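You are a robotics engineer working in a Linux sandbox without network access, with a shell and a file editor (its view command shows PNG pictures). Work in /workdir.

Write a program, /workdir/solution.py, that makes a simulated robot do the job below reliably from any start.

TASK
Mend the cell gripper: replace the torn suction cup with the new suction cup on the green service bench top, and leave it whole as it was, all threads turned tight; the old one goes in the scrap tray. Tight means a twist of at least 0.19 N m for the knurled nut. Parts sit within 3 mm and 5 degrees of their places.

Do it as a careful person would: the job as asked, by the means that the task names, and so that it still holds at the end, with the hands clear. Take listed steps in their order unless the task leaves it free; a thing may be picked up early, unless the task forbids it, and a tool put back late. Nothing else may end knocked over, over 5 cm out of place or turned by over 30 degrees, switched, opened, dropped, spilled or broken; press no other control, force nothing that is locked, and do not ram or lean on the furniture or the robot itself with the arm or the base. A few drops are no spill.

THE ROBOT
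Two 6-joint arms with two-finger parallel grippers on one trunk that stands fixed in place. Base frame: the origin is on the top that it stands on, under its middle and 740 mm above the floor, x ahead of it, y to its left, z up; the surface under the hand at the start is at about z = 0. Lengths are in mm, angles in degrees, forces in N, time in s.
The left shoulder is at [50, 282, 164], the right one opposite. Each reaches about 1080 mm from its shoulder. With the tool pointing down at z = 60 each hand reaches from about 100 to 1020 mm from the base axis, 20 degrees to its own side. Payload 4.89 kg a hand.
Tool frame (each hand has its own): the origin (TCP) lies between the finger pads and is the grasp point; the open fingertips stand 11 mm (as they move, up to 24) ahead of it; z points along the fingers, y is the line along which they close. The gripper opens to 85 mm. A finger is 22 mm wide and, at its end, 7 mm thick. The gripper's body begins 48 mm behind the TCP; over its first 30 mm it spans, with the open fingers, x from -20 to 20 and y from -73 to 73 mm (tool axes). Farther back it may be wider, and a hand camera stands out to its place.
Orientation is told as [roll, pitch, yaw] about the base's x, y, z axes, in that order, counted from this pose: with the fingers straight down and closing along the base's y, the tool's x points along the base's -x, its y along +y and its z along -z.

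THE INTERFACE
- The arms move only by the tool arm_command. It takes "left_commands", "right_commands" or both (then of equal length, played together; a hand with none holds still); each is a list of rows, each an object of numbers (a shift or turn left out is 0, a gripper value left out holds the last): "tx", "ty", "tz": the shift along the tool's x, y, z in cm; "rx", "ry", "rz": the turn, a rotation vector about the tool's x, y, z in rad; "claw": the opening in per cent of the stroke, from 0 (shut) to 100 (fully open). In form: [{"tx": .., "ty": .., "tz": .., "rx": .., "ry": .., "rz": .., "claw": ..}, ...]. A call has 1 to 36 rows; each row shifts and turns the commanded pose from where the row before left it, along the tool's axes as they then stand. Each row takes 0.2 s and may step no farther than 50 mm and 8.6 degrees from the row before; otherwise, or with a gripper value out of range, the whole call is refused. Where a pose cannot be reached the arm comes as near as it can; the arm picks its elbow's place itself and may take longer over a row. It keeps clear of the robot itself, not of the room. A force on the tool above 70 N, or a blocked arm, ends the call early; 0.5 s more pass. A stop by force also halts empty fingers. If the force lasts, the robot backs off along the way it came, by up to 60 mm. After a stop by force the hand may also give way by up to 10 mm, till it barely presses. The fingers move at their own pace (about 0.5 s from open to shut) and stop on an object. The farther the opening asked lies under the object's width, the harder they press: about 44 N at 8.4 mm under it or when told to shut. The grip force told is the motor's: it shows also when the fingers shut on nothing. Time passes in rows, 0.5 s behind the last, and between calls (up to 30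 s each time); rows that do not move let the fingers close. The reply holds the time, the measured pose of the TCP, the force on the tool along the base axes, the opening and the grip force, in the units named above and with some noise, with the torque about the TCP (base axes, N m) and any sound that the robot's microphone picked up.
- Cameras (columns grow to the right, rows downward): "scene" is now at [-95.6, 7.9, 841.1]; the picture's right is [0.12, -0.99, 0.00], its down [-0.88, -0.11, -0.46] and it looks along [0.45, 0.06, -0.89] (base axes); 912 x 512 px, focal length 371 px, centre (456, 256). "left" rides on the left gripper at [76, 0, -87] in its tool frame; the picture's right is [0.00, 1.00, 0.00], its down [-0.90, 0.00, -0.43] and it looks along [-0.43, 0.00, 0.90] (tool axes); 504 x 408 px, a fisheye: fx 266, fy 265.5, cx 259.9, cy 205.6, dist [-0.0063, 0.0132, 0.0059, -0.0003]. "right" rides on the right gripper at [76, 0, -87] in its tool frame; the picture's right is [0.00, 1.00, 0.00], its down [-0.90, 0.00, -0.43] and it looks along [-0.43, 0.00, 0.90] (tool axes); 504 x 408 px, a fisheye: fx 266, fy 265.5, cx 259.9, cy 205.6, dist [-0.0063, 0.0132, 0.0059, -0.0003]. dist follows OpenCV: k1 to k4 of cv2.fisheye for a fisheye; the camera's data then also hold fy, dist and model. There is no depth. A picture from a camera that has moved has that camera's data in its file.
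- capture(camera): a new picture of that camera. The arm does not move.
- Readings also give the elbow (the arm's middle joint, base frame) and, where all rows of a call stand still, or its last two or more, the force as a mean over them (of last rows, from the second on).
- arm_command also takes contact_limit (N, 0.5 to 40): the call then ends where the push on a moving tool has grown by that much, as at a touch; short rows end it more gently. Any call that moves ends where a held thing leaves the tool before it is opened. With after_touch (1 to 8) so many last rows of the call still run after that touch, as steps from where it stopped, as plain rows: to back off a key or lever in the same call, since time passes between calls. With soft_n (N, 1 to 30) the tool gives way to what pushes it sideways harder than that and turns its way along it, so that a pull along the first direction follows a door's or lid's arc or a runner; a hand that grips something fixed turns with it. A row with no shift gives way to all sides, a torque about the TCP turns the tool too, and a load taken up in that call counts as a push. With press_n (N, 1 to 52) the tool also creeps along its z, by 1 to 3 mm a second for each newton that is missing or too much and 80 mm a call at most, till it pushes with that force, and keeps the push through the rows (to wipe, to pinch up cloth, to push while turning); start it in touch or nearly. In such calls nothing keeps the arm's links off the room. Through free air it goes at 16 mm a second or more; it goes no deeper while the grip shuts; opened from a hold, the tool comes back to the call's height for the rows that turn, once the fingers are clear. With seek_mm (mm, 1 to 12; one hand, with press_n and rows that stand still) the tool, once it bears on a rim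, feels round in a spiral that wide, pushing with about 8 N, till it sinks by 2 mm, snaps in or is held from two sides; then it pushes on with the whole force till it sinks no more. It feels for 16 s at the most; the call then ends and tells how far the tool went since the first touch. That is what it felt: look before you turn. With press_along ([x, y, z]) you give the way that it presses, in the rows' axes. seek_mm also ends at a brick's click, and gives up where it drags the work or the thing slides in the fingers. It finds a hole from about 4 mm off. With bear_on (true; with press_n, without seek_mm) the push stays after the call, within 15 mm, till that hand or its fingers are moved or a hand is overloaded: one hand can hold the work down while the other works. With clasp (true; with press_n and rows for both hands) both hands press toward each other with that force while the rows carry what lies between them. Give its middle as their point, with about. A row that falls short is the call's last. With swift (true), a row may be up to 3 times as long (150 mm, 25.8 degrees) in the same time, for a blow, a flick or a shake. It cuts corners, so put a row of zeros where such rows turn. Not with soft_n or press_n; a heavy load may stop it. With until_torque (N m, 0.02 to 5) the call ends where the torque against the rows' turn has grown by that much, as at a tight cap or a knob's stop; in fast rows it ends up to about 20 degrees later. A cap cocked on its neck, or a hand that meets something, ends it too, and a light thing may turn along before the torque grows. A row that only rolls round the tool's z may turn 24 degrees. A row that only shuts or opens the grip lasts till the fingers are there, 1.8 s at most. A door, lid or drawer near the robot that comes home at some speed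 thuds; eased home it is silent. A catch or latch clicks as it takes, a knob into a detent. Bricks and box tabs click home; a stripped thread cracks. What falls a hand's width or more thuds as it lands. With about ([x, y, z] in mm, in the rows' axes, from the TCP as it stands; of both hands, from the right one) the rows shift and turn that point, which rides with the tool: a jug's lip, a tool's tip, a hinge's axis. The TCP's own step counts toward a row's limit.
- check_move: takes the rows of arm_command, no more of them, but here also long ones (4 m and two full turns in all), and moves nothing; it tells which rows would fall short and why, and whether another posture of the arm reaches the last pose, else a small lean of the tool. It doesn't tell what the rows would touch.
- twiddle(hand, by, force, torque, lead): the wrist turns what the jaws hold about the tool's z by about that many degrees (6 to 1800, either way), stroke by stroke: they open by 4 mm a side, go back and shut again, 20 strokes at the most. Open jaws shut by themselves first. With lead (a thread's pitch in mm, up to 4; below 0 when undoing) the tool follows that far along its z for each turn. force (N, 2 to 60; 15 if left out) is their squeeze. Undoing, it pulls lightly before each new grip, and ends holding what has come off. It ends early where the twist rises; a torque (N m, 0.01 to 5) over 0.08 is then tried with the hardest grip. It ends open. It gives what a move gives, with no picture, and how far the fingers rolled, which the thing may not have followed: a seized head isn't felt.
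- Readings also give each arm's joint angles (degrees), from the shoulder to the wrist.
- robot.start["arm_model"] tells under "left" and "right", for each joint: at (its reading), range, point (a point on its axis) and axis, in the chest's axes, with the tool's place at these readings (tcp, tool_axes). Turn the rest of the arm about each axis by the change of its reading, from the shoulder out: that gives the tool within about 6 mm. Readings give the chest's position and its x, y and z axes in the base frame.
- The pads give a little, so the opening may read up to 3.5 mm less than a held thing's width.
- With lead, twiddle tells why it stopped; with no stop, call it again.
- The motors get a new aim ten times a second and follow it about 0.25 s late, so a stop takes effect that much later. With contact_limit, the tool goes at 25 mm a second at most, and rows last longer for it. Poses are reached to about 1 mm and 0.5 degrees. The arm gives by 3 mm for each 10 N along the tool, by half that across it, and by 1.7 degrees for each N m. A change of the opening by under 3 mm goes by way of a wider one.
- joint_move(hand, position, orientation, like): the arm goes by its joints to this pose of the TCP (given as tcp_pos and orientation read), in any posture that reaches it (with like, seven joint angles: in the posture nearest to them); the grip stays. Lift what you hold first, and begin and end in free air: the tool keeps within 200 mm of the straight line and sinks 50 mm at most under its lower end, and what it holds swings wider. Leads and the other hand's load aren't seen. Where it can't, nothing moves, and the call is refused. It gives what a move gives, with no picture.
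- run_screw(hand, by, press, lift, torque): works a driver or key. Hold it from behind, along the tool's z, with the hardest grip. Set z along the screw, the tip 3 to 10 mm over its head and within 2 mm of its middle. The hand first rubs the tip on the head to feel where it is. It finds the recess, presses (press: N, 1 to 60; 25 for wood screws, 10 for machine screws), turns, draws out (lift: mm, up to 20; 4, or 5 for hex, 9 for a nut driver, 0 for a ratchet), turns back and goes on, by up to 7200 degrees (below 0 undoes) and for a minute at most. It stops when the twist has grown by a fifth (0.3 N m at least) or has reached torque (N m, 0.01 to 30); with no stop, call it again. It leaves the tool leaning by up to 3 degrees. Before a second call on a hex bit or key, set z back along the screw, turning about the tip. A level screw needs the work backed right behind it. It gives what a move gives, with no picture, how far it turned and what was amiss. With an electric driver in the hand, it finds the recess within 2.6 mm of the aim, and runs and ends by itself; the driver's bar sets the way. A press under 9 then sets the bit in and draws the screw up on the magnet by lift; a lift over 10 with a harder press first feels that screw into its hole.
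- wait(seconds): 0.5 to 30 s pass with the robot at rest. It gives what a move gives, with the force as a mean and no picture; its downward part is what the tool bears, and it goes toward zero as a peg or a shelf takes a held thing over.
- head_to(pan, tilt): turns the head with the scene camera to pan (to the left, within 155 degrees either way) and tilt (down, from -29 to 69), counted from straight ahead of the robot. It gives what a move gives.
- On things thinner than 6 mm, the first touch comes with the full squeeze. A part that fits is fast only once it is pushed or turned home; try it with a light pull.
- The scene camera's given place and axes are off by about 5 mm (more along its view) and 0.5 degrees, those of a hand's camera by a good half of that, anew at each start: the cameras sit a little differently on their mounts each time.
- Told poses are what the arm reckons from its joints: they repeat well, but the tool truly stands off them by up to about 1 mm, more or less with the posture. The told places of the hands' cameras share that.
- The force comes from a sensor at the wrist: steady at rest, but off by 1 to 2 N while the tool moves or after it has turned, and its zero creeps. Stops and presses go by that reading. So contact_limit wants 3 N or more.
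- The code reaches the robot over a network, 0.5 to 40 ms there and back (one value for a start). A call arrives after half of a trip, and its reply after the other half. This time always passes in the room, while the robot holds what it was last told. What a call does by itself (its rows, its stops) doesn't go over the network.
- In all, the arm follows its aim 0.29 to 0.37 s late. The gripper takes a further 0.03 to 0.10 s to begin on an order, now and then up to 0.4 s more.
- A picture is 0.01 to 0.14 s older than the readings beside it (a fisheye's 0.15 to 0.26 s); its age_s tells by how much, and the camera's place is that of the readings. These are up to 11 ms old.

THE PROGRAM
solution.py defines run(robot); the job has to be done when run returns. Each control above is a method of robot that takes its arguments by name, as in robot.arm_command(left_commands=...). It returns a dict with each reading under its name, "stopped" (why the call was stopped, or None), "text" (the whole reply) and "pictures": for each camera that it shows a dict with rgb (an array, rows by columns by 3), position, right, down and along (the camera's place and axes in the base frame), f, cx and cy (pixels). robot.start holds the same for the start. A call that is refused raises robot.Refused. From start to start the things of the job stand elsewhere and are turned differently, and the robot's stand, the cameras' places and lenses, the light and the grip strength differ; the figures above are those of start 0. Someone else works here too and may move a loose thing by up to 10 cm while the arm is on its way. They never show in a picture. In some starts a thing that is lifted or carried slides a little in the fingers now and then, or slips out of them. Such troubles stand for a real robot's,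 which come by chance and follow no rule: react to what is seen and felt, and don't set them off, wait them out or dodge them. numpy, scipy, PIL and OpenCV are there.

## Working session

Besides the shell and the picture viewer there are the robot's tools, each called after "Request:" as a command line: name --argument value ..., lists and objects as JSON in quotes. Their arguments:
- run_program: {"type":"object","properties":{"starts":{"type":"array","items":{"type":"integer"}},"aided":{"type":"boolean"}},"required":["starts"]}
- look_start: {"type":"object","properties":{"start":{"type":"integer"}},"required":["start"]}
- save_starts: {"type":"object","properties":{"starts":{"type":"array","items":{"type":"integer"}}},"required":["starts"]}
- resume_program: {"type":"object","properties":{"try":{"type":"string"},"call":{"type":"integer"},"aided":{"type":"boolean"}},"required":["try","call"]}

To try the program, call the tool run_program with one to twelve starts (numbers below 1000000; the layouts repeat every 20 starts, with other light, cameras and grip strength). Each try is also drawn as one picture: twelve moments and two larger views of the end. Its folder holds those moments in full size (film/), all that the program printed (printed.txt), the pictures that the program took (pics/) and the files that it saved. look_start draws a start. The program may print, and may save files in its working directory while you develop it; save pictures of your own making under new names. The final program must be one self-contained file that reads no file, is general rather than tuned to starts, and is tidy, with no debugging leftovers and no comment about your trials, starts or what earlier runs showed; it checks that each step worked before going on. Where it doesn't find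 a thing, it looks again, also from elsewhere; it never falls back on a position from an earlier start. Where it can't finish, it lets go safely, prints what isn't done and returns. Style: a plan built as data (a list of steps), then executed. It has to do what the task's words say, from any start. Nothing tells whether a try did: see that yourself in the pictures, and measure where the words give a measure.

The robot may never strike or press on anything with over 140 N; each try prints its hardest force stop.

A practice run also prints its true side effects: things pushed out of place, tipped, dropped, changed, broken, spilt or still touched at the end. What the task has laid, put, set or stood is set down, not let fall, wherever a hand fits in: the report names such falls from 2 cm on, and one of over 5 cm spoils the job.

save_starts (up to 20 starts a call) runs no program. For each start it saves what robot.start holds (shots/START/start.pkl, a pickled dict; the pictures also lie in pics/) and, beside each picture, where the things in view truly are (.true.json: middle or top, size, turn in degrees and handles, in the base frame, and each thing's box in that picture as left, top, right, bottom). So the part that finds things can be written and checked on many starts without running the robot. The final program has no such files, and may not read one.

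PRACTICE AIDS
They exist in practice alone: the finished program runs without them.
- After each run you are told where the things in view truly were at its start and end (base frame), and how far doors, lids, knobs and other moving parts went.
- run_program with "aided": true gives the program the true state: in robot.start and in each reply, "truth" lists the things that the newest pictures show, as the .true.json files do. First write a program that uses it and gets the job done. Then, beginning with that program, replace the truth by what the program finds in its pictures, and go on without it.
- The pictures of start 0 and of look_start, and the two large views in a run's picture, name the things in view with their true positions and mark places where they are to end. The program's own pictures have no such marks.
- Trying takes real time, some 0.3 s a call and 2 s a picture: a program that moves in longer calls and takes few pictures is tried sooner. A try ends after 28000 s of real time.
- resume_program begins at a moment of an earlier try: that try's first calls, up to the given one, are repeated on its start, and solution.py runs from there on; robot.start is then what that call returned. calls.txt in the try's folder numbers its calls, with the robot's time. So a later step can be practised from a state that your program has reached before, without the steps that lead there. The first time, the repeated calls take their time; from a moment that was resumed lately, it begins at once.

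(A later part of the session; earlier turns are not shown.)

```bash
cd /workdir && cat src/b_parts.py src/c_hand.py
```

```text
def sightings(views, colour, area):
    """Places where both views see a patch of this colour and of about this area."""
    eyes = [view.camera[:3, 3] for view in views]
    first, second = (view.blobs(colour) for view in views)
    for ray_a, size_a in first:
        for ray_b, size_b in second:
            far_a, far_b = np.linalg.lstsq(np.c_[ray_a, -ray_b], eyes[1] - eyes[0], rcond=None)[0]
            a, b = eyes[0] + far_a * ray_a, eyes[1] + far_b * ray_b
            sizes = np.array([size_a * far_a ** 2, size_b * far_b ** 2]) / area
            if (np.linalg.norm(a - b) < 3 + area ** 0.5 / 10 and -40 < a[2] < 150
                    and sizes.min() > 0.3 and sizes.max() < 2.2):
                yield (a + b) / 2


# ---------------------------------------------------------------- the cell gripper and its parts
# The cell gripper's frame: origin on the bench under the stud, x along the row of cups, air tubes toward -y.

SOCKETS = (-58.6, -38.2, 38.2, 58.6)
CUP_SEAT, PLATE_SEAT, NUT_SEAT = 64.0, 88.0, 108.0
PLATE_END, BOSS, STUD_TOP = 75.0, 28.0, 124.0
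THREAD_PITCH, THREAD_TURNS = 1.0, 6.0
TIGHT, TIGHT_AIM = 0.19, 0.3
TRAY_HALF, TRAY_FLOOR, TRAY_RIM = np.array([65.0, 50.0]), 4.0, 35.0


def cup_shape(colour, x=0.0, z=0.0):
    return [Rod("brass", 5.9, (z + 0.3, z + 19), x), Rod("brass", 9.1, (z + 19, z + 24), x),
            Rod("brass", 5.9, (z + 24, z + 35.6), x), Rod(colour, 6.45, (z + 35.6, z + 52), x)]


def plate_shape(z=0.0):
    return [Box("red", (-PLATE_END, PLATE_END), (-16, 16), (z, z + 6.2)),
            Box("red", (-BOSS / 2, BOSS / 2), (-16, 16), (z + 6, z + 19.7))]


def nut_shape(z=0.0):
    """Only the two faces of the nut's rim count as steel: its side mirrors whatever is around."""
    return [Rod("plain", 7, (z, z + 5)), Rod("steel", 12.5, (z + 5, z + 5.2)), Rod("plain", 13, (z + 6, z + 14)),
            Rod("steel", 12.5, (z + 14.8, z + 15)), Rod("plain", 3, (z + 14, z + 15.1))]


def cell_gripper_shape(torn_socket=None):
    cups = [cup_shape("plain" if x == torn_socket else "blue", x, CUP_SEAT)[-1] for x in SOCKETS]
    holes = [Rod("plain", 7.5, (PLATE_SEAT, PLATE_SEAT + 6.3), x) for x in SOCKETS]
    return plate_shape(PLATE_SEAT) + nut_shape(NUT_SEAT) + cups + holes


BLOCK = Box("plain", (-75, 75), (-20, 20), (46, 82))
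TUBES = [Box("plain", (-62, 62), (-57, -20), (15, 63)), Box("plain", (-58, 58), (-65, -57), (20, 60)),
         Box("plain", (-53, 53), (-72, -65), (20, 57)), Box("plain", (-46, 46), (-81, -72), (25, 52))]
BODY = [Box("plain", (-70, 70), (-50, 50), (0, 8)), Rod("plain", 32, (0, 50)), BLOCK, Rod("plain", 3, (82, STUD_TOP))]
TRAY_SHAPE = [Box("orange", (-63.7, 63.7), (-48.7, 48.7), (0, TRAY_RIM))]
TRAY_WALLS = [Box("plain", xs, ys, (0, TRAY_RIM)) for xs, ys in (
    ((-65, -61), (-50, 50)), ((61, 65), (-50, 50)), ((-65, 65), (-50, -46)), ((-65, 65), (46, 50)))]


@dataclass(eq=False)
class Part:
    name: str
    shape: list
    patches: dict             # by which it is found: for each colour, the height over its foot and the area
    rests: tuple              # turns about its x in which it may lie
    round: bool = True
    width: float = 0.0        # between the fingers
    hold: float = 0.0         # the height at which it is gripped
    past: float = 7.0         # how far the fingertips go past that
    entry: float = 0.0        # how far it is guided on the way to its seat
    within: float = 1.0       # how many pixels its outline may be off the shape's
    seat: np.ndarray = None
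    frame: np.ndarray = None  # where it was last seen or left
    seated: bool = False

    @property
    def place(self):
        return moved(self.frame, self.hold * Z)

    @property
    def height(self):
        return self.points(pose())[:, 2].max()

    @property
    def pad_depth(self):
        """How far ahead of the TCP the fingers bear on it."""
        return fingertip(self.width) - self.past

    def points(self, frame):
        return moved(frame, np.vstack([solid.edges(np.zeros(3))[0][::3] for solid in self.shape]))

    def grounded(self, frame):
        """The pose with this attitude in which the part rests on z = 0, over the origin."""
        points = self.points(frame)
        return pose(-np.append(points[:, :2].mean(0), points[:, 2].min())) @ frame

    def attitudes(self, rest):
        yaws = [0] if self.round and rest % 180 == 0 else range(0, 360 if rest % 180 else 180, 10)
        return [pose(turn=yaw * Z) @ pose(turn=rest * X) for yaw in yaws]


def make_parts():
    cup = dict(rests=(0, 25, 55, 93, 130, 160), width=13, hold=44, past=15, entry=19)
    parts = [
        Part("nut", nut_shape(), {"steel": (15, 480)}, (0, 40, 90, 180), width=26, hold=10, entry=11),
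        Part("plate", plate_shape(), {"red": (8, 4200)}, (0, 90, 180), round=False, width=32, hold=13, entry=37),
        Part("torn cup", cup_shape("brown"), {"brown": (44, 220), "gold": (15, 330)}, within=1.8, **cup),
        Part("new cup", cup_shape("blue"), {"blue": (45, 190)}, **cup),
        Part("tray", TRAY_SHAPE, {"orange": (28, 13500)}, (0,), round=False, within=2.5),
    ]
    return {part.name: part for part in parts}


# ---------------------------------------------------------------- the robot's hand

DOWN = np.diag([-1.0, 1.0, -1.0])
MAX_ROWS = 36
TRAVEL_HEIGHT = 190.0
TOUCH = 6.0
OPEN, JAW_ROOM = 85.0, 12.0


class Setback(Exception):
    """A step did not work out, but may on another attempt."""


def upright(place, yaw):
    """The tool's pose with the fingers straight down."""
    return pose(place, yaw * Z) @ pose(turn=DOWN)


def leaning(lean):
    """The tool's attitude when leant by so much toward its camera's side."""
    return pose(turn=DOWN) @ pose(turn=-lean * Y)


def fingertip(gap):
    """How far the fingertips stand ahead of the TCP."""
    return np.sqrt(57.15 ** 2 - (gap / 2 - 5.5) ** 2) - 32.56


def finger_boxes(gap):
    """What the hand's camera cannot see past, in the tool's frame."""
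    tip = fingertip(gap)
    boxes = [Box("plain", (-25, 25), (-75, 75), (-110, -48))]
    for side in (-1, 1):
        boxes.append(Box("plain", (-12, 12), sorted((side * (gap / 2 - 0.5), side * (gap / 2 + 12))), (tip - 40, tip + 1)))
        boxes.append(Box("plain", (-21, 21), sorted((side * min(gap / 2, 12), side * 78)), (-60, tip - 33)))
    return boxes


def hand_balls(gap):
    """The hand as balls (x, y, z, radius) in the tool's frame."""
    tip, pad = fingertip(gap), gap / 2
    half = [(x, pad + 3.5, tip - back, 3.5) for x in (-8, 0, 8) for back in (3.5, 12, 20, 30)]
    half += [(x, y, z, r) for x in (-7, 7) for y, z, r in (
        (pad + 10, tip - 42, 8), (pad + 25, tip - 52, 8), (pad / 2 + 42, -55, 10), (15, -48, 13))]
    half += [(0, 55, -75, 16), (76, 12, -97, 25)]
    body = [(x, 0, z, r) for x, z, r in (
        (0, -100, 42), (0, -150, 45), (0, -200, 55), (0, -250, 65), (50, -120, 25), (-38, -100, 20))]
    return np.vstack([half, np.array(half) * [1, -1, 1, 1], body])


class Hand:
    def __init__(self, robot, side):
        self.robot, self.side, self.reply = robot, side, robot.start
        self.mount = np.eye(4)
        self.load = None
        self.screens = []
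        self.blocked = []  # poses that it did not get to
        model = robot.start["arm_model"][side]
        self.base = np.array(model["point"][0]) + robot.start["chest position"]
        self.shoulder = np.array(model["point"][1]) + robot.start["chest position"]
        self.wrist_offset = -np.dot(model["axis"][1], np.subtract(model["tcp"], model["point"][0]))
        self.tool_length = np.dot(model["tool_axes"][2], np.subtract(model["tcp"], model["point"][5]))

    def reading(self, name):
        return np.array(self.reply[f"{self.side}_{name}"], float)

    @property
    def tool(self):
        turn = Rotation.from_euler("xyz", self.reading("orientation"), degrees=True).as_matrix()
        return pose(self.reading("tcp_pos"), turn @ DOWN)

    @property
    def gap(self):
        return float(self.reading("finger_gap"))

    @property
    def twist(self):
        return float(self.reading("ft_torque")[2])

    def outward(self, place):
        """The way that the arm points, as seen from above, when its wrist is over this place."""
        reach = (place - self.base)[:2]
        return heading(reach) + np.degrees(np.arcsin(np.clip(self.wrist_offset / np.linalg.norm(reach), -1, 1)))

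    def wrist(self, tool):
        """How far the last joint stands from the middle of its range at this pose."""
        link = np.cross(tool[:3, 2], bearing(self.outward(moved(tool, -self.tool_length * Z)) + 90))
        return heading(-link @ tool[:3, :3])

    def upright(self, place, wrist):
        return upright(place, self.outward(place) + wrist)

    def awkwardness(self, tool):
        """A cost for turning the wrist, for bringing it back near the trunk, and for poses like those that were blocked."""
        like = sum(np.linalg.norm((tool - other)[:2, 3]) < 60 and np.trace(tool[:3, :3].T @ other[:3, :3]) > 2.9
                   for other in self.blocked)
        behind = max(170 - moved(tool, -self.tool_length * Z)[0], 0)
        return abs(self.wrist(tool) - self.wrist(self.tool)) / 300 + behind / 20 + 10 * like

    def send(self, rows, **options):
        """Plays the rows and tells whether all of them ran."""
        for first in range(0, len(rows), MAX_ROWS):
            self.reply = self.robot.arm_command(**{f"{self.side}_commands": rows[first:first + MAX_ROWS]}, **options)
            self.check_load()
            if self.reply["stopped"]:
                return False
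        return True

    def check_load(self):
        if self.load and self.gap < 5:
            part, self.load = self.load, None
            part.frame = pose(self.tool[:3, 3] * (1, 1, 0))
            raise Setback(f"the {part.name} slipped out of the fingers")

    def rows(self, target, step):
        change = inverse(self.tool) @ target
        turn = Rotation.from_matrix(change[:3, :3]).as_rotvec()
        count = int(max(np.linalg.norm(change[:3, 3]) / step, np.degrees(np.linalg.norm(turn)) / 8)) + 1
        shifts = [Rotation.from_rotvec(-turn * n / count).apply(change[:3, 3]) / count / 10 for n in range(count)]
        return [dict(zip(("tx", "ty", "tz", "rx", "ry", "rz"), map(float, [*shift, *turn / count]))) for shift in shifts]

    def glide(self, target, step=None):
        """A straight move through free air; if it does not get there, the hand goes back."""
        start, step = self.tool, step or (20 if self.load else 45)
        for _ in range(2):
            if not self.send(self.rows(target, step)):
                break
            if np.linalg.norm(self.tool[:3, 3] - target[:3, 3]) < 4:
                return
        self.blocked.append(target)
        self.send(self.rows(start, step))
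        raise Setback("the arm did not get to its aim")

    def feel(self, target, step=3.0, limit=TOUCH):
        """A straight move that ends at a touch; tells whether it went all the way."""
        return self.send(self.rows(target, step), contact_limit=limit)

    def spin(self, degrees, rise=0.0, step=23):
        """Turns the upright tool about its own axis, anticlockwise as seen from above."""
        count = int(abs(degrees) / step) + 1
        self.send([{"rz": float(-np.radians(degrees) / count), "tz": float(-rise / count / 10)}] * count)

    def rise(self, height=TRAVEL_HEIGHT):
        if self.tool[2, 3] < height - 4:
            self.glide(raised(self.tool, height - self.tool[2, 3]))

    def travel(self, target, height=TRAVEL_HEIGHT):
        """Goes over everything on the bench to stand above the target, in its attitude."""
        self.rise(height)
        if angle(self.tool[:3, 2], -Z) > 3:
            self.glide(self.upright(self.tool[:3, 3], self.wrist(self.tool)))
        over = raised(target, max(height - target[2, 3], 0))
        turn = self.wrist(over) - self.wrist(self.tool)
        if abs(turn) > 40:
            self.spin(turn)
        self.glide(over)

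    def sink(self, tool):
        """Goes down to this pose, feeling its way wherever it might meet something; tells whether it got there."""
        clear = max(STUD_TOP + 40, tool[2, 3])
        if self.tool[2, 3] > clear and not self.load:
            self.glide(raised(tool, clear - tool[2, 3]))
        return self.feel(tool, 20, limit=10)

    def come_down(self, tool):
        if not self.sink(tool):
            self.blocked.append(tool)
            raise Setback("the hand met something on its way down")

    def jaws(self, gap):
        self.send([{"claw": float(100 * gap / OPEN)}])

    def close_on(self, part, width):
        self.jaws(0)
        if not -4 < self.gap - width < 7:
            self.jaws(width + JAW_ROOM)
            part.seated = False
            raise Setback(f"the fingers did not close on the {part.name}")

    def let_go(self):
        self.load = None
        self.jaws(min(self.gap + JAW_ROOM, OPEN))

    def look(self):
        self.reply = self.robot.wait(seconds=0.5)
        self.check_load()
        picture = self.robot.capture(camera=self.side)["pictures"][self.side]
        return View(picture, self.mount, self.tool, [(self.tool, finger_boxes(self.gap)), *self.screens])


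# ---------------------------------------------------------------- the bench

CELL = 4.0
GRID = np.stack(np.meshgrid(np.arange(0, 900, CELL), np.arange(-700, 700, CELL), [0.0], indexing="ij"), -1)[:, :, 0]
CLUTTER_HEIGHT, EDGE_MARGIN = 26.0, 25.0


def on_grid(values, points):
    return ndimage.map_coordinates(values, np.moveaxis((points - GRID[0, 0])[..., :2] / CELL, -1, 0),
                                   order=1, mode="nearest")


def distance_to(things, points):
    """From each point to the nearest of these (frame, solids) pairs."""
    distances = [np.full(points.shape[:-1], 1e3)]
    for frame, solids in things:
        local = moved(inverse(frame), points)
        distances += [solid.distance(local) for solid in solids]
    return np.min(distances, axis=0)


class Bench:
    """Where the bench top is bare, and where it ends."""

    def __init__(self, views, known):
        green = np.zeros(GRID.shape[:2], bool)
        for view in views:
            green |= ndimage.binary_opening(view.sees(GRID) & (likeness(view.colours(GRID), "green") > 0.5))
        labels, _ = ndimage.label(ndimage.binary_opening(green, iterations=3))
        top = labels == np.bincount(labels[labels > 0]).argmax()
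        top = cv2.fillConvexPoly(np.zeros(top.shape, np.uint8), cv2.convexHull(cv2.findNonZero(top.astype(np.uint8))), 1)
        self.to_edge = ndimage.distance_transform_edt(top) * CELL - EDGE_MARGIN
        self.clutter = ndimage.binary_opening(~green & (distance_to(known, GRID + 4 * Z) > 9))
        self.mark([])

    def mark(self, points):
        """Notes that something stands at these points."""
        for point in points:
            self.clutter[tuple(np.rint((point - GRID[0, 0])[:2] / CELL).astype(int))] = True
        self.to_clutter = ndimage.distance_transform_edt(~self.clutter) * CELL

    def distance(self, points):
        """To unknown things, taken as low, and to the bench's edge, beyond which a wall may stand."""
        over = points[..., 2] - CLUTTER_HEIGHT
        return np.minimum(np.hypot(on_grid(self.to_clutter, points), np.maximum(over, 0)), on_grid(self.to_edge, points))
```

```bash
cd /workdir && sed -n 1,420p src/d_job.py
```

```text
# ---------------------------------------------------------------- the job

WRIST_RANGE = 160.0
STROKE = 280.0
REACH = 720.0
STEEPEST = 70.0
NEAR, FAR = 160.0, 290.0
AGREED = 0.6


def tilt(frame):
    return angle(frame[:3, 2], Z)


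def on_the_level(frame):
    return pose(frame[:3, 3] * (1, 1, 0), heading(frame[:3, 0]) * Z)


def guesses(part, rest, height, place, views):
    """The poses of a part that rests this way up with this height of its axis at the place, the likeliest first."""
    ray = place - (views[0].camera + views[1].camera)[:3, 3] / 2
    frames = []
    for attitude in part.attitudes(rest):
        frame = pose(place - moved(attitude, height * Z)) @ attitude
        lowest = part.points(frame)[:, 2].min()
        frames.append(pose(-ray * lowest / ray[2]) @ frame if lowest < (5 if part.round else 25) else frame)

    def share_found(frame):
        matches = [match(part.shape, frame, view, 5) for view in views]
        return sum(len(points) for points, _, _ in matches) / max(sum(count for _, _, count in matches), 24)

    return sorted(frames, key=share_found, reverse=True)


def is_in_place(part, frame, place):
    """Whether a part at this pose is within 3 mm and 5 degrees of the place."""
    change = inverse(place) @ frame
    shift = np.linalg.norm(moved(change, part.hold * Z) - part.hold * Z)
    return shift < 3 and tilt(change) < 5 and (part.round or abs(change[1, 0]) < np.radians(5))


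def is_upside_down(part):
    return tilt(part.frame) > 112


def can_stand(grip, width):
    """Whether the hand can stand a part upright that it holds in this grip."""
    balls, up = hand_balls(width), grip[:3, 2]
    lowest = (moved(inverse(grip), balls[:, :3])[:, 2] - 1.25 * balls[:, 3]).min()
    return lowest > 1 and angle(up, -Z) < (STEEPEST if up[0] > 0 else 40)


def grasp_aims(part):
    """Where and from what side the fingers might take a part: the pose of the point between them, and the width."""
    x, y, axis = part.frame[:3, :3].T
    if tilt(part.frame) < 25:
        spins = range(0, 360, 10 if part.round else 90)
        return [(part.frame @ upright(part.hold * Z, spin), BOSS if spin % 180 and not part.round else part.width)
                for spin in spins]
    across = unit(np.cross(Z, axis))
    if not part.round and is_upside_down(part):
        lines = [(moved(part.frame, 3 * Z) + 25 * side * x, side * y, part.width) for side in (-1, 1)]
    elif not part.round:
        lines = [(part.place, side * y, part.width) for side in (-1, 1)]
    elif tilt(part.frame) > 165:
        lines = [(part.place, bearing(way), part.width) for way in range(0, 360, 20)]
    else:
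        lines = [(moved(part.frame, height * Z), side * line, width) for side in (-1, 1) for height, line, width in (
            (part.hold, across, part.width), (8, across, part.width), (part.height / 2, axis, part.height))]
    aims = []
    for (point, line, width), lean in itertools.product(lines, (0, 15, 25, 35)):
        flank = unit(np.cross(Z, line))
        if abs(line[2]) < 0.65:
            aims.append((pose(point, np.c_[flank, line, np.cross(flank, line)]) @ pose(turn=-lean * Y), width))
    return aims


def grasps(part, to_stand):
    """Tool poses that grip a part, each with its width and a cost; with to_stand, cheaper if they get it upright."""
    options, shifts = [], (0 * X, -3 * X, 3 * X, -4 * Y, 4 * Y)
    for (aim, width), shift, short in itertools.product(grasp_aims(part), shifts, np.arange(0, part.past, 2.0)):
        tool = aim @ pose(shift + (part.past - short - fingertip(width)) * Z)
        grip = inverse(tool) @ part.frame
        cost = np.abs(shift) @ (0.5, 1.5, 0) + short * (1.1 if tilt(part.frame) < 25 else 0.5) + 8 * (width != part.width)
        if to_stand and not can_stand(grip, width):
            cost += 10 + (20 * (grip[0, 2] < (0.35 if part.round else 0.5)) if is_upside_down(part) else 0)
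        options.append((tool, width, cost))
    return options


class Job:
    """The left hand does the work; the right one keeps out of its way."""

    def __init__(self, robot):
        self.robot = robot
        self.hand, self.idle_hand = Hand(robot, "left"), Hand(robot, "right")
        self.parts = make_parts()
        self.frame = None       # of the cell gripper
        self.sound_cups = []    # the sockets whose cups stay
        self.bench = None
        self.grip = None        # the held part's pose in the tool's frame
        self.square = False     # whether the held part sits straight and where the fingers took it
        self.standable = True   # whether the hand can lean so that the held part stands upright
        self.undone = 0.0       # how far the nut has been turned from tight
        self.survey = []

    # ------------------------------------------------------------ room to move

    def cell_gripper(self):
        """The solids of the cell gripper that stay where they are."""
        return BODY + [solid for x in self.sound_cups for solid in cup_shape("blue", x, CUP_SEAT)[1:]]

    def obstacles(self, but=None):
        things = [(self.frame, self.cell_gripper() + TUBES), (pose(), [Rod("plain", 45, (0, 900))]),
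                  (pose(self.hand.base), [Rod("plain", 170, (-200, 700))]),
                  (pose(self.idle_hand.base), [Rod("plain", 100, (-200, 700))]),
                  (pose(self.idle_hand.shoulder), [Rod("plain", 80, (-90, 700))])]
        return things + [(part.frame, TRAY_WALLS if part.name == "tray" else part.shape)
                         for part in self.parts.values() if part is not but and part.frame is not None]

    def room(self, points, but=None):
        return np.minimum(distance_to(self.obstacles(but), points), self.bench.distance(points))

    def best(self, tools, gaps, but=None, costs=0.0):
        """The index of the tool pose that the hand comes down to with the most room and the least turning."""
        hand = self.hand
        balls = np.array([hand_balls(gap) for gap in np.broadcast_to(gaps, len(tools))])
        centres, radii = np.array([moved(tool, ball[:, :3]) for tool, ball in zip(tools, balls)]), balls[0, :, 3]
        ways = centres[:, None] + np.array([0, 8, 18, 30, 45, 70])[:, None, None] * Z
        room = ((self.room(ways, but) - radii) / (0.6 + radii / 9)).min((1, 2))
        wrists = np.array([hand.wrist(tool) for tool in tools])
        ranges = np.array([WRIST_RANGE if angle(tool[:3, 2], -Z) < 45 else 35 for tool in tools])
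        reaches = np.array([np.linalg.norm((tool[:3, 3] - hand.base)[:2]) for tool in tools])
        possible = (np.abs(wrists) < ranges) & (reaches < REACH) & (room > -3) & ((centres[..., 2] - radii).min(1) > 1.5)
        if not possible.any():
            raise Setback("there is no room for the hand")
        merit = np.minimum(room, 8) + 3 * np.minimum(room, 0) - costs - list(map(hand.awkwardness, tools))
        return int(np.where(possible, merit, -np.inf).argmax())

    # ------------------------------------------------------------ finding things

    def look_pair(self, place, height, yaws):
        """Two views of a place from above, side by side; none if the hand cannot go there."""
        if self.hand.gap < 60 and not self.hand.load:
            self.hand.rise()
            self.hand.jaws(OPEN)
        tools = [upright(place * (1, 1, 0) + 50 * bearing(yaw) + height * Z, yaw) for yaw in yaws]
        spans = np.array([moved(tool, [(x, y, -80) for x in (0, 76) for y in (-40, 40)]) for tool in tools])
        try:
            tool = tools[self.best(tools, OPEN, costs=np.maximum(100 - self.room(spans).min(1), 0))]
        except Setback:
            return []
        self.hand.travel(tool @ pose(-40 * Y))
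        views = []
        for side in (-40, 40):
            self.hand.glide(tool @ pose(side * Y))
            views.append(self.hand.look())
        return views

    def afloat(self, part, frame):
        """How far a part in this pose is from anything that it could rest on; below 0 where it cuts into that."""
        points = np.vstack([part.points(frame), moved(frame, (part.hold + 5) * Z)])
        points = points[np.linalg.norm((points - self.parts["new cup"].seat[:3, 3])[:, :2], axis=1) > 8]
        things = [(other.frame, other.shape) for other in self.parts.values() if other.seated and other is not part]
        return min(points[:, 2].min(), distance_to([(self.frame, self.cell_gripper()), *things], points).min())

    def spot(self, part, views):
        """The part's pose as a pair of views shows it, or None."""
        slack = (6, 6, 0, 0, 0, 8) if part.rests == (0,) else (6, 6, 8, 12, 12, 8)
        last = self.frame if part.frame is None else part.frame
        found = []
        patches = [(height, place) for colour, (height, area) in part.patches.items()
                   for place in sightings(views, colour, area) if on_grid(self.bench.to_edge, place[None]) > -20]
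        for patch, rest in itertools.product(patches, part.rests):
            for guess in guesses(part, rest, *patch, views)[:2]:
                frame, agreed = fit(part.shape, guess, views, slack, within=part.within)
                afloat, away = self.afloat(part, frame), np.linalg.norm((frame - last)[:3, 3])
                blue = min(likeness(view.colours(moved(frame, [part.hold * Z])), "blue") for view in views) > 0.5
                if agreed > AGREED and afloat > -4.5 and ("blue" in part.patches or not blue):
                    found.append((agreed - min(abs(afloat), 5) / 25 - away / 1000, agreed, frame))
        if not found:
            return None
        _, agreed, frame = max(found, key=lambda entry: entry[0])
        lowest = part.points(frame)[:, 2].min()
        if abs(lowest) > 3:
            return frame
        if tilt(frame) < 15:
            level, agreed_level = fit(part.shape, on_the_level(frame), views, (3, 3, 0.2, 0, 0, 3), within=part.within)
            if agreed_level > agreed - 0.08:
                return level
        return raised(frame, -lowest)

    def look_closely(self, part):
        """Sees a part from near by, where it was last or where that look leads; gives the views, or None."""
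        yaws = np.arange(0, 360, 15)
        for _ in range(3):
            aim = part.place
            views = self.look_pair(aim, NEAR, yaws)
            if not views:
                break
            frame = self.spot(part, views)
            if frame is None:
                yaws = heading(-views[0].tool[:3, 0]) + np.arange(60, 181, 15)
                continue
            part.frame = frame
            if np.linalg.norm((part.place - aim)[:2]) < 35:
                return views
        return None

    def locate(self, part):
        """Looks for a part where it was last, then all round the cell gripper; gives the views that show it."""
        centre = self.frame[:3, 3]
        lookouts = [(centre + off * bearing(way), height, way + np.array([135, 180, 225]))
                    for off, height, ways in ((110, FAR, (180, 0, 90, 270)), (70, NEAR, (180, 0))) for way in ways]
        lookouts += [(np.array([420.0, y, 0]), FAR, range(0, 360, 15)) for y in (330, -200)]
        views = part.frame is not None and self.look_closely(part)
        while not views and lookouts:
            pair = self.look_pair(*lookouts.pop(0))
            frame = self.spot(part, pair) if pair else None
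            if frame is not None:
                part.frame = frame
                views = self.look_closely(part)
        if not views:
            raise Setback(f"the {part.name} is nowhere to be seen")
        return views

    def look_at_seats(self):
        across = heading(self.frame[:3, 1])
        return self.look_pair(self.frame[:3, 3], TRAVEL_HEIGHT, (across, across + 180))

    def confirm(self, part, place, views):
        """Makes sure that a part sits in its place, by these views or else by a search for it."""
        frame, agreed = fit(part.shape, place, views, (3, 3, 3, 2, 2, 2))
        if agreed < 0.45 or not is_in_place(part, frame, place):
            self.locate(part)
            if not is_in_place(part, part.frame, place):
                raise Setback(f"the {part.name} does not sit in its place")
        part.frame, part.seated = place, True

    # ------------------------------------------------------------ taking and placing

    def pick(self, part, look=True, to_stand=True):
        """Grips a part as it lies and lifts it free."""
        hand, look = self.hand, look and not part.seated
        if look:
            self.locate(part)
            self.lay_open(part)
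            if is_in_place(part, part.frame, part.seat):
                part.frame, part.seated = part.seat, True
        options = grasps(part, to_stand)
        if not options:
            raise Setback(f"the {part.name} lies so that it cannot be gripped")
        tools, widths, costs = map(np.array, zip(*options))
        tool, width, _ = options[self.best(tools, widths + JAW_ROOM, part, costs)]
        hand.jaws(width + JAW_ROOM)
        hand.travel(tool)
        hand.come_down(raised(tool, 36))
        if look:
            frame, agreed = fit(part.shape, part.frame, [hand.look()], (2, 2, 0, 0, 0, 1), within=part.within)
            if agreed < (0.45 if tilt(part.frame) < 0.5 else 0.25):
                raise Setback(f"the {part.name} is no longer where it was seen")
            if np.linalg.norm((frame - part.frame)[:3, 3]) > 1:
                tool, part.frame = frame @ inverse(part.frame) @ tool, frame
        if not (hand.feel(raised(tool, 5), 5) and hand.feel(tool, 2)) and hand.tool[2, 3] > tool[2, 3] + 2:
            hand.blocked.append(tool)
            raise Setback(f"the fingers met something on the way to the {part.name}")
        hand.close_on(part, width)
        grip = inverse(hand.tool) @ part.frame
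        self.grip, hand.load = pose(-moved(grip, part.height / 2 * Z) * Y) @ grip, part
        self.square = tilt(part.frame) < 0.5 and width == part.width
        self.standable = can_stand(inverse(tool) @ part.frame, width)
        guided, part.seated = part.entry if part.seated else 0, False
        if not hand.feel(raised(hand.tool, guided + 8), 4, limit=15):
            hand.let_go()
            raise Setback(f"the {part.name} does not lift freely")
        if not guided:
            self.draw_out(part)

    def draw_out(self, part):
        """Moves the held part sideways from under the cell gripper or its air tubes, if they overhang it."""
        way_up = part.points(self.hand.tool @ self.grip) + np.array([10, 25, 40, 60])[:, None, None] * Z
        shifts = [far * bearing(way) for far in (0, 15, 30, 45) for way in range(0, 360, 30)]
        shift = max(shifts, key=lambda shift: min(distance_to([(self.frame, [BLOCK, *TUBES])], way_up + shift).min(), 3))
        if shift.any():
            self.hand.feel(pose(shift) @ self.hand.tool, 5)

    def take(self, part):
        """Gets the part into the hand, gripped straight from above."""
        if self.hand.load is not part:
            self.pick(part)
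        for _ in range(4):
            if self.square:
                return
            self.stand_aside(part)
            self.pick(part, look=part.name != "nut" or self.standable)  # on its side, the nut shows no face
        raise Setback(f"the {part.name} does not come to stand upright")

    def check_grip(self, part):
        """Sees how the part sits in the fingers now, and gives that view."""
        view = self.hand.look()
        guess, axes = view.tool @ self.grip, view.tool[:3, :3]
        steady, agreed = fit(part.shape, guess, [view], (1, 1, 0, 0, 0, 1), axes, (4, 2, 2))
        starts = [guess]
        if agreed < 0.35 and not part.round:
            pads = view.tool @ pose(part.pad_depth * Z)
            starts = [pads @ pose(turn=swing * Y) @ inverse(pads) @ guess for swing in range(-70, 71, 10)]
        slid, agreed_slid = max((fit(part.shape, start, [view], (4, 1, 4, 0, 8, 1), axes, (12, 8, 4, 2, 2))
                                 for start in starts), key=lambda entry: entry[1])
        shift = (inverse(view.tool) @ steady - self.grip)[0, 3]
        if agreed > max(agreed_slid - 0.2, 0.3) and abs(shift) < 1.2:
            self.grip = pose(-shift / 2 * X) @ inverse(view.tool) @ steady
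        elif agreed_slid > 0.45:
            self.grip, self.square = inverse(view.tool) @ slid, False
            if angle(slid[:3, 2], guess[:3, 2]) > 18:
                part.frame, self.standable = slid, can_stand(self.grip, part.width)
                raise Setback(f"the {part.name} has swung round in the fingers")
        return view

    def carry(self, part, frames, costs=0.0):
        """Brings the held part over the most roomy of these poses, high enough for it to swing, and gives that pose."""
        tools = [frame @ inverse(self.grip) for frame in frames]
        choice = self.best(tools, self.hand.gap + JAW_ROOM, part, costs)
        hanging = part.pad_depth + np.linalg.norm(part.points(self.grip) - part.pad_depth * Z, axis=1).max()
        self.hand.travel(tools[choice], max(TRAVEL_HEIGHT, STUD_TOP + hanging + (10 if self.square else 35)))
        return frames[choice]

    def lower(self, frame, entry=0.0):
        """Lowers the held part toward this pose till it bears on something."""
        tool = frame @ inverse(self.grip)
        for height, step in ((entry + 9, 5), (entry + 3, 2), (-6, 1.5)):
            if not self.hand.feel(raised(tool, height), step):
                return

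    def height_over(self, frame):
        return (self.hand.tool @ self.grip - frame)[2, 3]

    def release(self, part, frame):
        self.hand.let_go()
        part.frame = frame
        self.hand.feel(raised(self.hand.tool, 30), 10, limit=15)

    def free_spots(self, part):
        """Upright poses on bare bench near the hand, with room all round, and their costs."""
        places = GRID[::6, ::6].reshape(-1, 3)
        away, reach, to_idle_arm = (np.linalg.norm((places - point)[:, :2], axis=1)
                                    for point in (self.hand.tool[:3, 3], self.hand.base, self.idle_hand.base))
        handy = (away < 330) & (reach > 360) & (reach < REACH - 80) & (to_idle_arm > (200 if self.square else 280))
        places, away = places[handy], away[handy]
        tray = self.parts["tray"]
        spots = []
        for yaw in range(0, 180, 180 if part.round else 90 if self.square else 30):
            turn = self.frame[:3, :3] @ pose(turn=yaw * Z)[:3, :3]
            prints = places[:, None] + part.points(pose(turn=turn))[::4] * (1, 1, 0)
            room = np.min([self.room(prints + z * Z, part) for z in (5, 45)], axis=0)
            room = np.minimum(room, distance_to([(tray.frame, tray.shape)], prints)).min(1)
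            costs = away / 60 + np.maximum(55 - room, 0) / 5
            spots += [(pose(places[k], turn), costs[k]) for k in np.argsort(costs) if room[k] > 20]
        if not spots:
            raise Setback("the bench has no free spot")
        spots = sorted(spots, key=lambda spot: spot[1])[:12 if self.square else 60]
        return zip(*[(frame @ pose(turn=spin * Z), cost) for frame, cost in spots
                     for spin in range(0, 360, 20 if part.round else 180)])

    def stand_aside(self, part):
        """Stands the held part on a bare spot of the bench, or else lays it there to be gripped better."""
        frames, costs = map(np.array, self.free_spots(part))
        if is_upside_down(part) and not part.round:
            self.swing_down(part, frames, costs)
            return
        attitude = pose()
        if not self.standable:
            on_its_side = leaning(max(90 - angle(self.grip[:3, 2], -Z), -STEEPEST)) @ self.grip
            attitude = part.grounded(on_its_side if is_upside_down(part) else part.frame)
            next_camera = (frames @ attitude @ pose((part.hold + 110) * Z))[:, :3, 3] + 80 * Z
            costs = costs + np.maximum(60 - self.room(next_camera, part), 0) / 5
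        if not self.square:
            as_it_hangs = part.grounded(leaning(0) @ self.grip)
            frames, costs = np.vstack([frames @ attitude, frames @ as_it_hangs]), np.append(costs, costs + 40)
        frame = self.carry(part, frames, costs)
        self.hand.sink(raised(frame @ inverse(self.grip), 25))
        self.check_grip(part)
        self.lower(frame)
        if self.height_over(frame) > 12:
            self.bench.mark(part.points(frame))
            raise Setback(f"something is in the way of the {part.name}")
        self.release(part, frame)

    def swing_down(self, plate, frames, costs):
        """Turns the held plate face up: sets it on its far end, then lets it pivot in the fingers as they come down."""
        hand, hold = self.hand, inverse(self.grip)
        pivot = moved(hold, plate.pad_depth * Z)
        side = -np.sign(pivot[0])
        hinge = pose(side * PLATE_END * X)
        slopes = np.linspace(angle(self.grip[:3, 2], -Z) - STEEPEST, 9, 10)
        swings = [hinge @ pose(turn=side * slope * Y) @ inverse(hinge) for slope in slopes]
        tools = [pose(moved(swing, pivot) - moved(swings[0], pivot)) @ swings[0] @ hold for swing in swings]
        frame = frames[self.best(frames @ tools[-1], plate.width + JAW_ROOM, plate, costs)]
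        hand.travel(frame @ tools[0], FAR)
        hand.come_down(raised(frame @ tools[0], 12))
        hand.feel(raised(frame @ tools[0], -3))
        for tool in tools[1:]:
            hand.feel(raised(frame @ tool, -2), 4, limit=25)
        self.release(plate, frame)

    def nudge(self, part, place, shift):
        """Brings the shut fingertips down at the place and pushes the part by moving them on."""
        hand = self.hand
        tools = [upright(place + fingertip(0) * Z, heading(shift) + turn) for turn in (-90, 90)]
        tool = tools[self.best(tools, 0, part)]
        hand.jaws(0)
        hand.travel(tool)
        hand.come_down(tool)
        hand.feel(pose(shift) @ tool, 2)
        hand.feel(pose(-5 * unit(shift)) @ hand.tool)
        self.locate(part)

    def lay_open(self, part):
        """Tips the plate off its long edge, or slides the tray a little away from a part that lies against it."""
```

```bash
cd /workdir && sed -n '421,$p' src/d_job.py
```

```text
        tray = self.parts["tray"]
        to_tray = distance_to([(tray.frame, tray.shape)], part.points(part.frame)).min()
        if not part.round and abs(part.frame[2, 1]) > 0.64:
            way = unit(part.frame[:3, 2] * (1, 1, 0))
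            self.nudge(part, moved(part.frame, part.height * Z) + 14 * way + 7 * Z, -28 * way)
        elif tilt(part.frame) > 25 and -3 < to_tray < 12:
            side = moved(inverse(tray.frame), part.place)[:2] / TRAY_HALF
            axis = np.abs(side).argmax()
            way = -np.sign(side[axis]) * tray.frame[:3, axis]
            self.nudge(tray, tray.place + (TRAY_HALF[axis] - 20) * way + 15 * Z, 32 * way)
            self.locate(part)

    # ------------------------------------------------------------ the nut

    def straddle_nut(self, wrist):
        """Brings the open fingers round the nut on its stud, with the wrist at this angle."""
        hand, nut = self.hand, self.parts["nut"]
        risen = THREAD_PITCH * np.clip(self.undone / 360, 0, THREAD_TURNS)
        height = NUT_SEAT + risen + nut.hold + nut.pad_depth
        tool = hand.upright(moved(self.frame, height * Z), wrist)
        if abs(hand.gap - nut.width - JAW_ROOM) > 3:
            hand.jaws(nut.width + JAW_ROOM)
        if np.linalg.norm((hand.tool - tool)[:2, 3]) > 5:
            hand.travel(tool)
        hand.spin(wrist - hand.wrist(hand.tool))
        if hand.tool[2, 3] > height + 5:
            hand.come_down(raised(tool, 3))
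        hand.glide(tool)

    def turn_nut(self, degrees, step):
        before = self.hand.wrist(self.hand.tool)
        self.hand.spin(degrees, THREAD_PITCH * degrees / 360, step)
        self.undone += self.hand.wrist(self.hand.tool) - before

    def twist_gauge(self):
        """A function that gives the twist on the tool less the sensor's zero, which changes as the wrist turns."""
        hand, wrists, zeros = self.hand, np.linspace(-STROKE / 2, STROKE / 2, 8), []
        for wrist in wrists:
            self.straddle_nut(wrist)
            zeros.append(hand.twist)
        return lambda: hand.twist - np.interp(hand.wrist(hand.tool), wrists, zeros)

    def tightening_stroke(self, gauge):
        """Turns the nut on, slowly once it is snug, and gives the greatest twist that it took."""
        nut = self.parts["nut"]
        self.straddle_nut(STROKE / 2)
        zero, greatest, left = gauge(), 0.0, STROKE
        self.hand.close_on(nut, nut.width)
        while left > 0 and greatest < TIGHT_AIM:
            turn = min(left, 35 if greatest < 0.09 else 4)
            self.turn_nut(-turn, 18)
            greatest = max(greatest, gauge() - zero)
            left = min(left, 60 if greatest > TIGHT else STROKE) - turn
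        self.hand.let_go()
        return greatest - max(gauge() - zero, 0)

    # ------------------------------------------------------------ the steps of the plan

    def clear_idle_hand(self):
        hand = self.idle_hand
        hand.glide(upright(hand.base * (1, 1, 0) + (400, 140, 590), 0))

    def overviews(self):
        """Views of the whole bench, from one place after another."""
        yield View(self.robot.start["pictures"]["scene"])
        for pan in (0, 30, -30):
            self.robot.head_to(pan=pan, tilt=60)
            yield View(self.robot.capture(camera="scene")["pictures"]["scene"])
        for y in (200, 0, -150):
            self.hand.travel(upright((420, y, FAR), 0))
            yield self.hand.look()

    def find_cell_gripper(self):
        """Finds the red plate from afar, then fits the whole cell gripper from above."""
        shape = cell_gripper_shape()
        for overview in self.overviews():
            for ray, size in sorted(overview.blobs("red"), key=lambda blob: -blob[1]):
                far = (PLATE_SEAT + 8 - overview.camera[2, 3]) / ray[2]
                place = (overview.camera[:3, 3] + far * ray) * (1, 1, 0)
                if not (1200 < size * far ** 2 < 8000 and 280 < np.linalg.norm((place - self.hand.base)[:2]) < 900):
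                    continue
                self.hand.travel(upright(place + 50 * X + FAR * Z, 0))
                view = self.hand.look()
                fits = [fit(shape, pose(place, yaw * Z), [view], (15, 15, 0, 0, 0, 15), reaches=(14, 8, 4, 2))
                        for yaw in range(0, 180, 15)]
                frame, agreed = max(fits, key=lambda entry: entry[1])
                if agreed > 0.35:
                    self.frame, self.survey = frame, [overview, view]
                    return
        raise Setback("the cell gripper is nowhere to be seen")

    def measure_cell_gripper(self):
        """Fits the cell gripper's pose and the camera's seat on the hand to views from four sides."""
        hand, views = self.hand, [self.survey[1]]
        hand.jaws(OPEN)
        for wrist in (135, 45, -45, -135):
            tool = hand.upright(moved(self.frame, NEAR * Z), wrist) @ pose(-30 * X)
            hand.travel(tool)
            hand.glide(tool)
            views.append(hand.look())
        frame, agreed = fit(cell_gripper_shape(), self.frame, views, (10, 10, 0, 0, 0, 5),
                            reaches=(16, 12, 8, 4, 2), mount_slack=(3, 3, 3, 0.5, 0.5, 0.5))

        def share(colour, points):
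            return np.mean([likeness(view.colours(moved(frame, points)), colour) for view in views])

        tubes = np.array([(x, -y, 57) for x in SOCKETS for y in (40, 44, 48)])
        if share("brass", tubes) < share("brass", tubes * (1, -1, 1)):
            frame = frame @ pose(turn=180 * Z)
        lips = {x: [(x, 0, CUP_SEAT + 51) + 3 * bearing(way) for way in range(0, 360, 45)] for x in SOCKETS}
        torn = min(SOCKETS, key=lambda x: share("blue", lips[x]))
        frame, agreed = fit(cell_gripper_shape(torn), frame, views, (3, 3, 0, 0, 0, 2),
                            reaches=(3, 2, 2), mount_slack=(2, 2, 2, 0.4, 0.4, 0.4))
        if agreed < AGREED or share("blue", lips[torn]) > 0.4:
            raise Setback("the views do not show a cell gripper with a torn cup")
        hand.mount = inverse(views[0].told) @ views[0].camera
        self.frame, self.sound_cups = frame, [x for x in SOCKETS if x != torn]
        self.survey += views[1:]
        hand.screens = [(frame, [BLOCK])]
        seats = {"nut": (0, 0, NUT_SEAT), "plate": (0, 0, PLATE_SEAT),
                 "torn cup": (torn, 0, CUP_SEAT), "new cup": (torn, 0, CUP_SEAT)}
        for name, seat in seats.items():
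            part = self.parts[name]
            part.seat = frame @ pose(seat)
            if name != "new cup":
                part.frame, part.seated = part.seat, True

    def map_bench(self):
        """Finds the tray, the new cup and the bare parts of the bench."""
        known = [(self.frame, BODY + TUBES)]
        self.bench = Bench(self.survey, known)
        views = self.look_pair(self.frame[:3, 3], FAR, (-15, 0, 15))
        for part in (self.parts["tray"], self.parts["new cup"]):
            part.frame = self.spot(part, views)
            if part.frame is None:
                self.locate(part)
            known.append((part.frame, part.shape))
        self.bench = Bench(self.survey + views, known)

    def unscrew(self, name):
        """Turns the nut back till a light pull lifts it off the stud."""
        hand, nut = self.hand, self.parts[name]
        free_at = 360 * THREAD_TURNS + 45
        while nut.seated:
            if self.undone > 2 * free_at:
                raise Setback("the nut does not come off")
            stroke = float(np.clip(free_at - self.undone, 60, STROKE))
            self.straddle_nut(-stroke / 2)
            hand.close_on(nut, nut.width)
            self.turn_nut(stroke, 8 if self.undone < 100 else 23)
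            if self.undone < free_at - 10:
                continue
            before = hand.tool
            if hand.feel(raised(before, 5), 1) and hand.feel(raised(before, nut.entry + 9), 2, limit=10):
                self.grip = inverse(before) @ raised(nut.seat, THREAD_PITCH * THREAD_TURNS)
                hand.load, nut.seated, self.square, self.standable = nut, False, True, True
            else:
                hand.glide(before, 2)

    def set_aside(self, name):
        """Takes a part off to the bench; one that has got there by slipping may stay where it is."""
        part = self.parts[name]
        if self.hand.load is not part:
            if not part.seated:
                self.locate(part)
                if part.points(part.frame)[:, 2].max() < TRAY_RIM:
                    return
            self.pick(part)
        self.stand_aside(part)

    def tray_holds_cup(self):
        """Whether a cup's brass shows inside the tray."""
        tray = self.parts["tray"]
        views = self.locate(tray)
        floor = np.stack(np.meshgrid(*(np.arange(-half, half) for half in TRAY_HALF - 5), [18.0]), -1).reshape(-1, 3)
        floor = moved(tray.frame, floor)
        for view in views:
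            view.screens.append((self.frame, TUBES))
        return max((view.sees(floor) & (likeness(view.colours(floor), "brass") > 0.5)).sum() for view in views) > 15

    def scrap(self, name):
        part, tray = self.parts[name], self.parts["tray"]
        if self.hand.load is part or part.seated:
            self.locate(tray)
        elif self.tray_holds_cup():
            part.frame = None
            return
        if self.hand.load is not part:
            self.pick(part, to_stand=False)
        as_it_lay = part.grounded(part.frame)
        frames, costs = zip(*[(tray.frame @ pose((x, y, TRAY_FLOOR), spin * Z) @ as_it_lay, np.hypot(x, y) / 20)
                              for x in (-24, 0, 24) for y in (-12, 0, 12) for spin in range(0, 360, 20)])
        frame = self.carry(part, frames, np.array(costs))
        self.hand.come_down(raised(frame @ inverse(self.grip), TRAY_RIM + 25))
        if fit(tray.shape, tray.frame, [self.hand.look()], (3, 3, 0, 0, 0, 3), within=tray.within)[1] < 0.45:
            raise Setback("the tray is no longer where it was seen")
        self.lower(frame)
        if self.height_over(frame) > 12:
            raise Setback("the torn cup did not reach the tray's floor")
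        self.release(part, frame)
        if not self.tray_holds_cup():
            raise Setback("the torn cup is not to be seen in the tray")

    def seat(self, name, over=0.0):
        """Puts a part back in its place, or so far over it as it can sink by itself."""
        hand, part = self.hand, self.parts[name]
        self.take(part)
        spins = np.arange(0, 360, 10) - heading(inverse(self.grip)[:3, 0]) if part.round else (0, 180)
        frame = self.carry(part, [raised(part.seat, over) @ pose(turn=spin * Z) for spin in spins])
        hand.sink(raised(frame @ inverse(self.grip), part.entry + 22))
        self.check_grip(part)
        self.lower(frame, part.entry)
        sunk = min(0.4 * part.entry, 7)
        if self.height_over(frame) > sunk:
            hand.send([{"tz": 0.0}] * 3, press_n=8, seek_mm=3)
        if self.height_over(frame) > sunk:
            self.square = False
            raise Setback(f"the {name} does not sink into its place")
        self.release(part, frame)
        self.confirm(part, frame, self.look_at_seats())

    def start_nut(self, name):
        self.seat(name, THREAD_PITCH * THREAD_TURNS)
        self.undone = 360 * THREAD_TURNS

    def tighten(self, name):
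        """Runs the nut down and turns it tight; one that binds early or never is taken off for a fresh start."""
        nut = self.parts[name]
        if not nut.seated:
            self.start_nut(name)
        gauge = self.twist_gauge()
        while self.undone > -720 and self.tightening_stroke(gauge) < 1.25 * TIGHT:
            pass
        if not -720 < self.undone < 540:
            self.undone = max(self.undone, 0)
            self.unscrew(name)
            self.square = False
            raise Setback("the nut does not run down its thread")
        nut.frame = nut.seat

    def inspect(self, *names):
        """Checks the parts from the top down, as each hides some of the next."""
        views = self.look_at_seats()
        for part in map(self.parts.get, names):
            self.confirm(part, part.seat, views)
            for view in views:
                view.screens.append((part.seat, part.shape))

    def withdraw(self):
        """Sets down or lets go what the hand may hold, and draws it clear."""
        hand = self.hand
        if hand.load:
            self.stand_aside(hand.load)
        hand.let_go()
        hand.rise(FAR)


PLAN = [
    ("raise the idle hand out of the way", Job.clear_idle_hand),
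    ("find the cell gripper", Job.find_cell_gripper),
    ("measure the cell gripper", Job.measure_cell_gripper),
    ("find the scrap tray and the new cup", Job.map_bench),
    ("undo the knurled nut", Job.unscrew, "nut"),
    ("set the nut aside", Job.set_aside, "nut"),
    ("set the retaining plate aside", Job.set_aside, "plate"),
    ("put the torn cup in the scrap tray", Job.scrap, "torn cup"),
    ("seat the new cup", Job.seat, "new cup"),
    ("put the retaining plate back", Job.seat, "plate"),
    ("set the nut on its stud", Job.start_nut, "nut"),
    ("turn the nut tight", Job.tighten, "nut"),
    ("check the finished work", Job.inspect, "nut", "plate", "new cup"),
    ("draw the hand clear", Job.withdraw),
]
ATTEMPTS = 10


def attempt(job, title, action, *arguments):
    """Carries out one step of the plan, anew after each setback; tells whether it worked."""
    for _ in range(ATTEMPTS):
        try:
            action(job, *arguments)
            return True
        except (Setback, job.robot.Refused) as setback:
            print(f"{title}: {setback}")
    return False


def run(robot):
    job = Job(robot)
    for number, step in enumerate(PLAN):
        if not attempt(job, *step):
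            attempt(job, *PLAN[-1])
            print("Not done:", "; ".join(title for title, *_ in PLAN[number:-1] or [step]))
            return
    print("The cell gripper is mended.")
```

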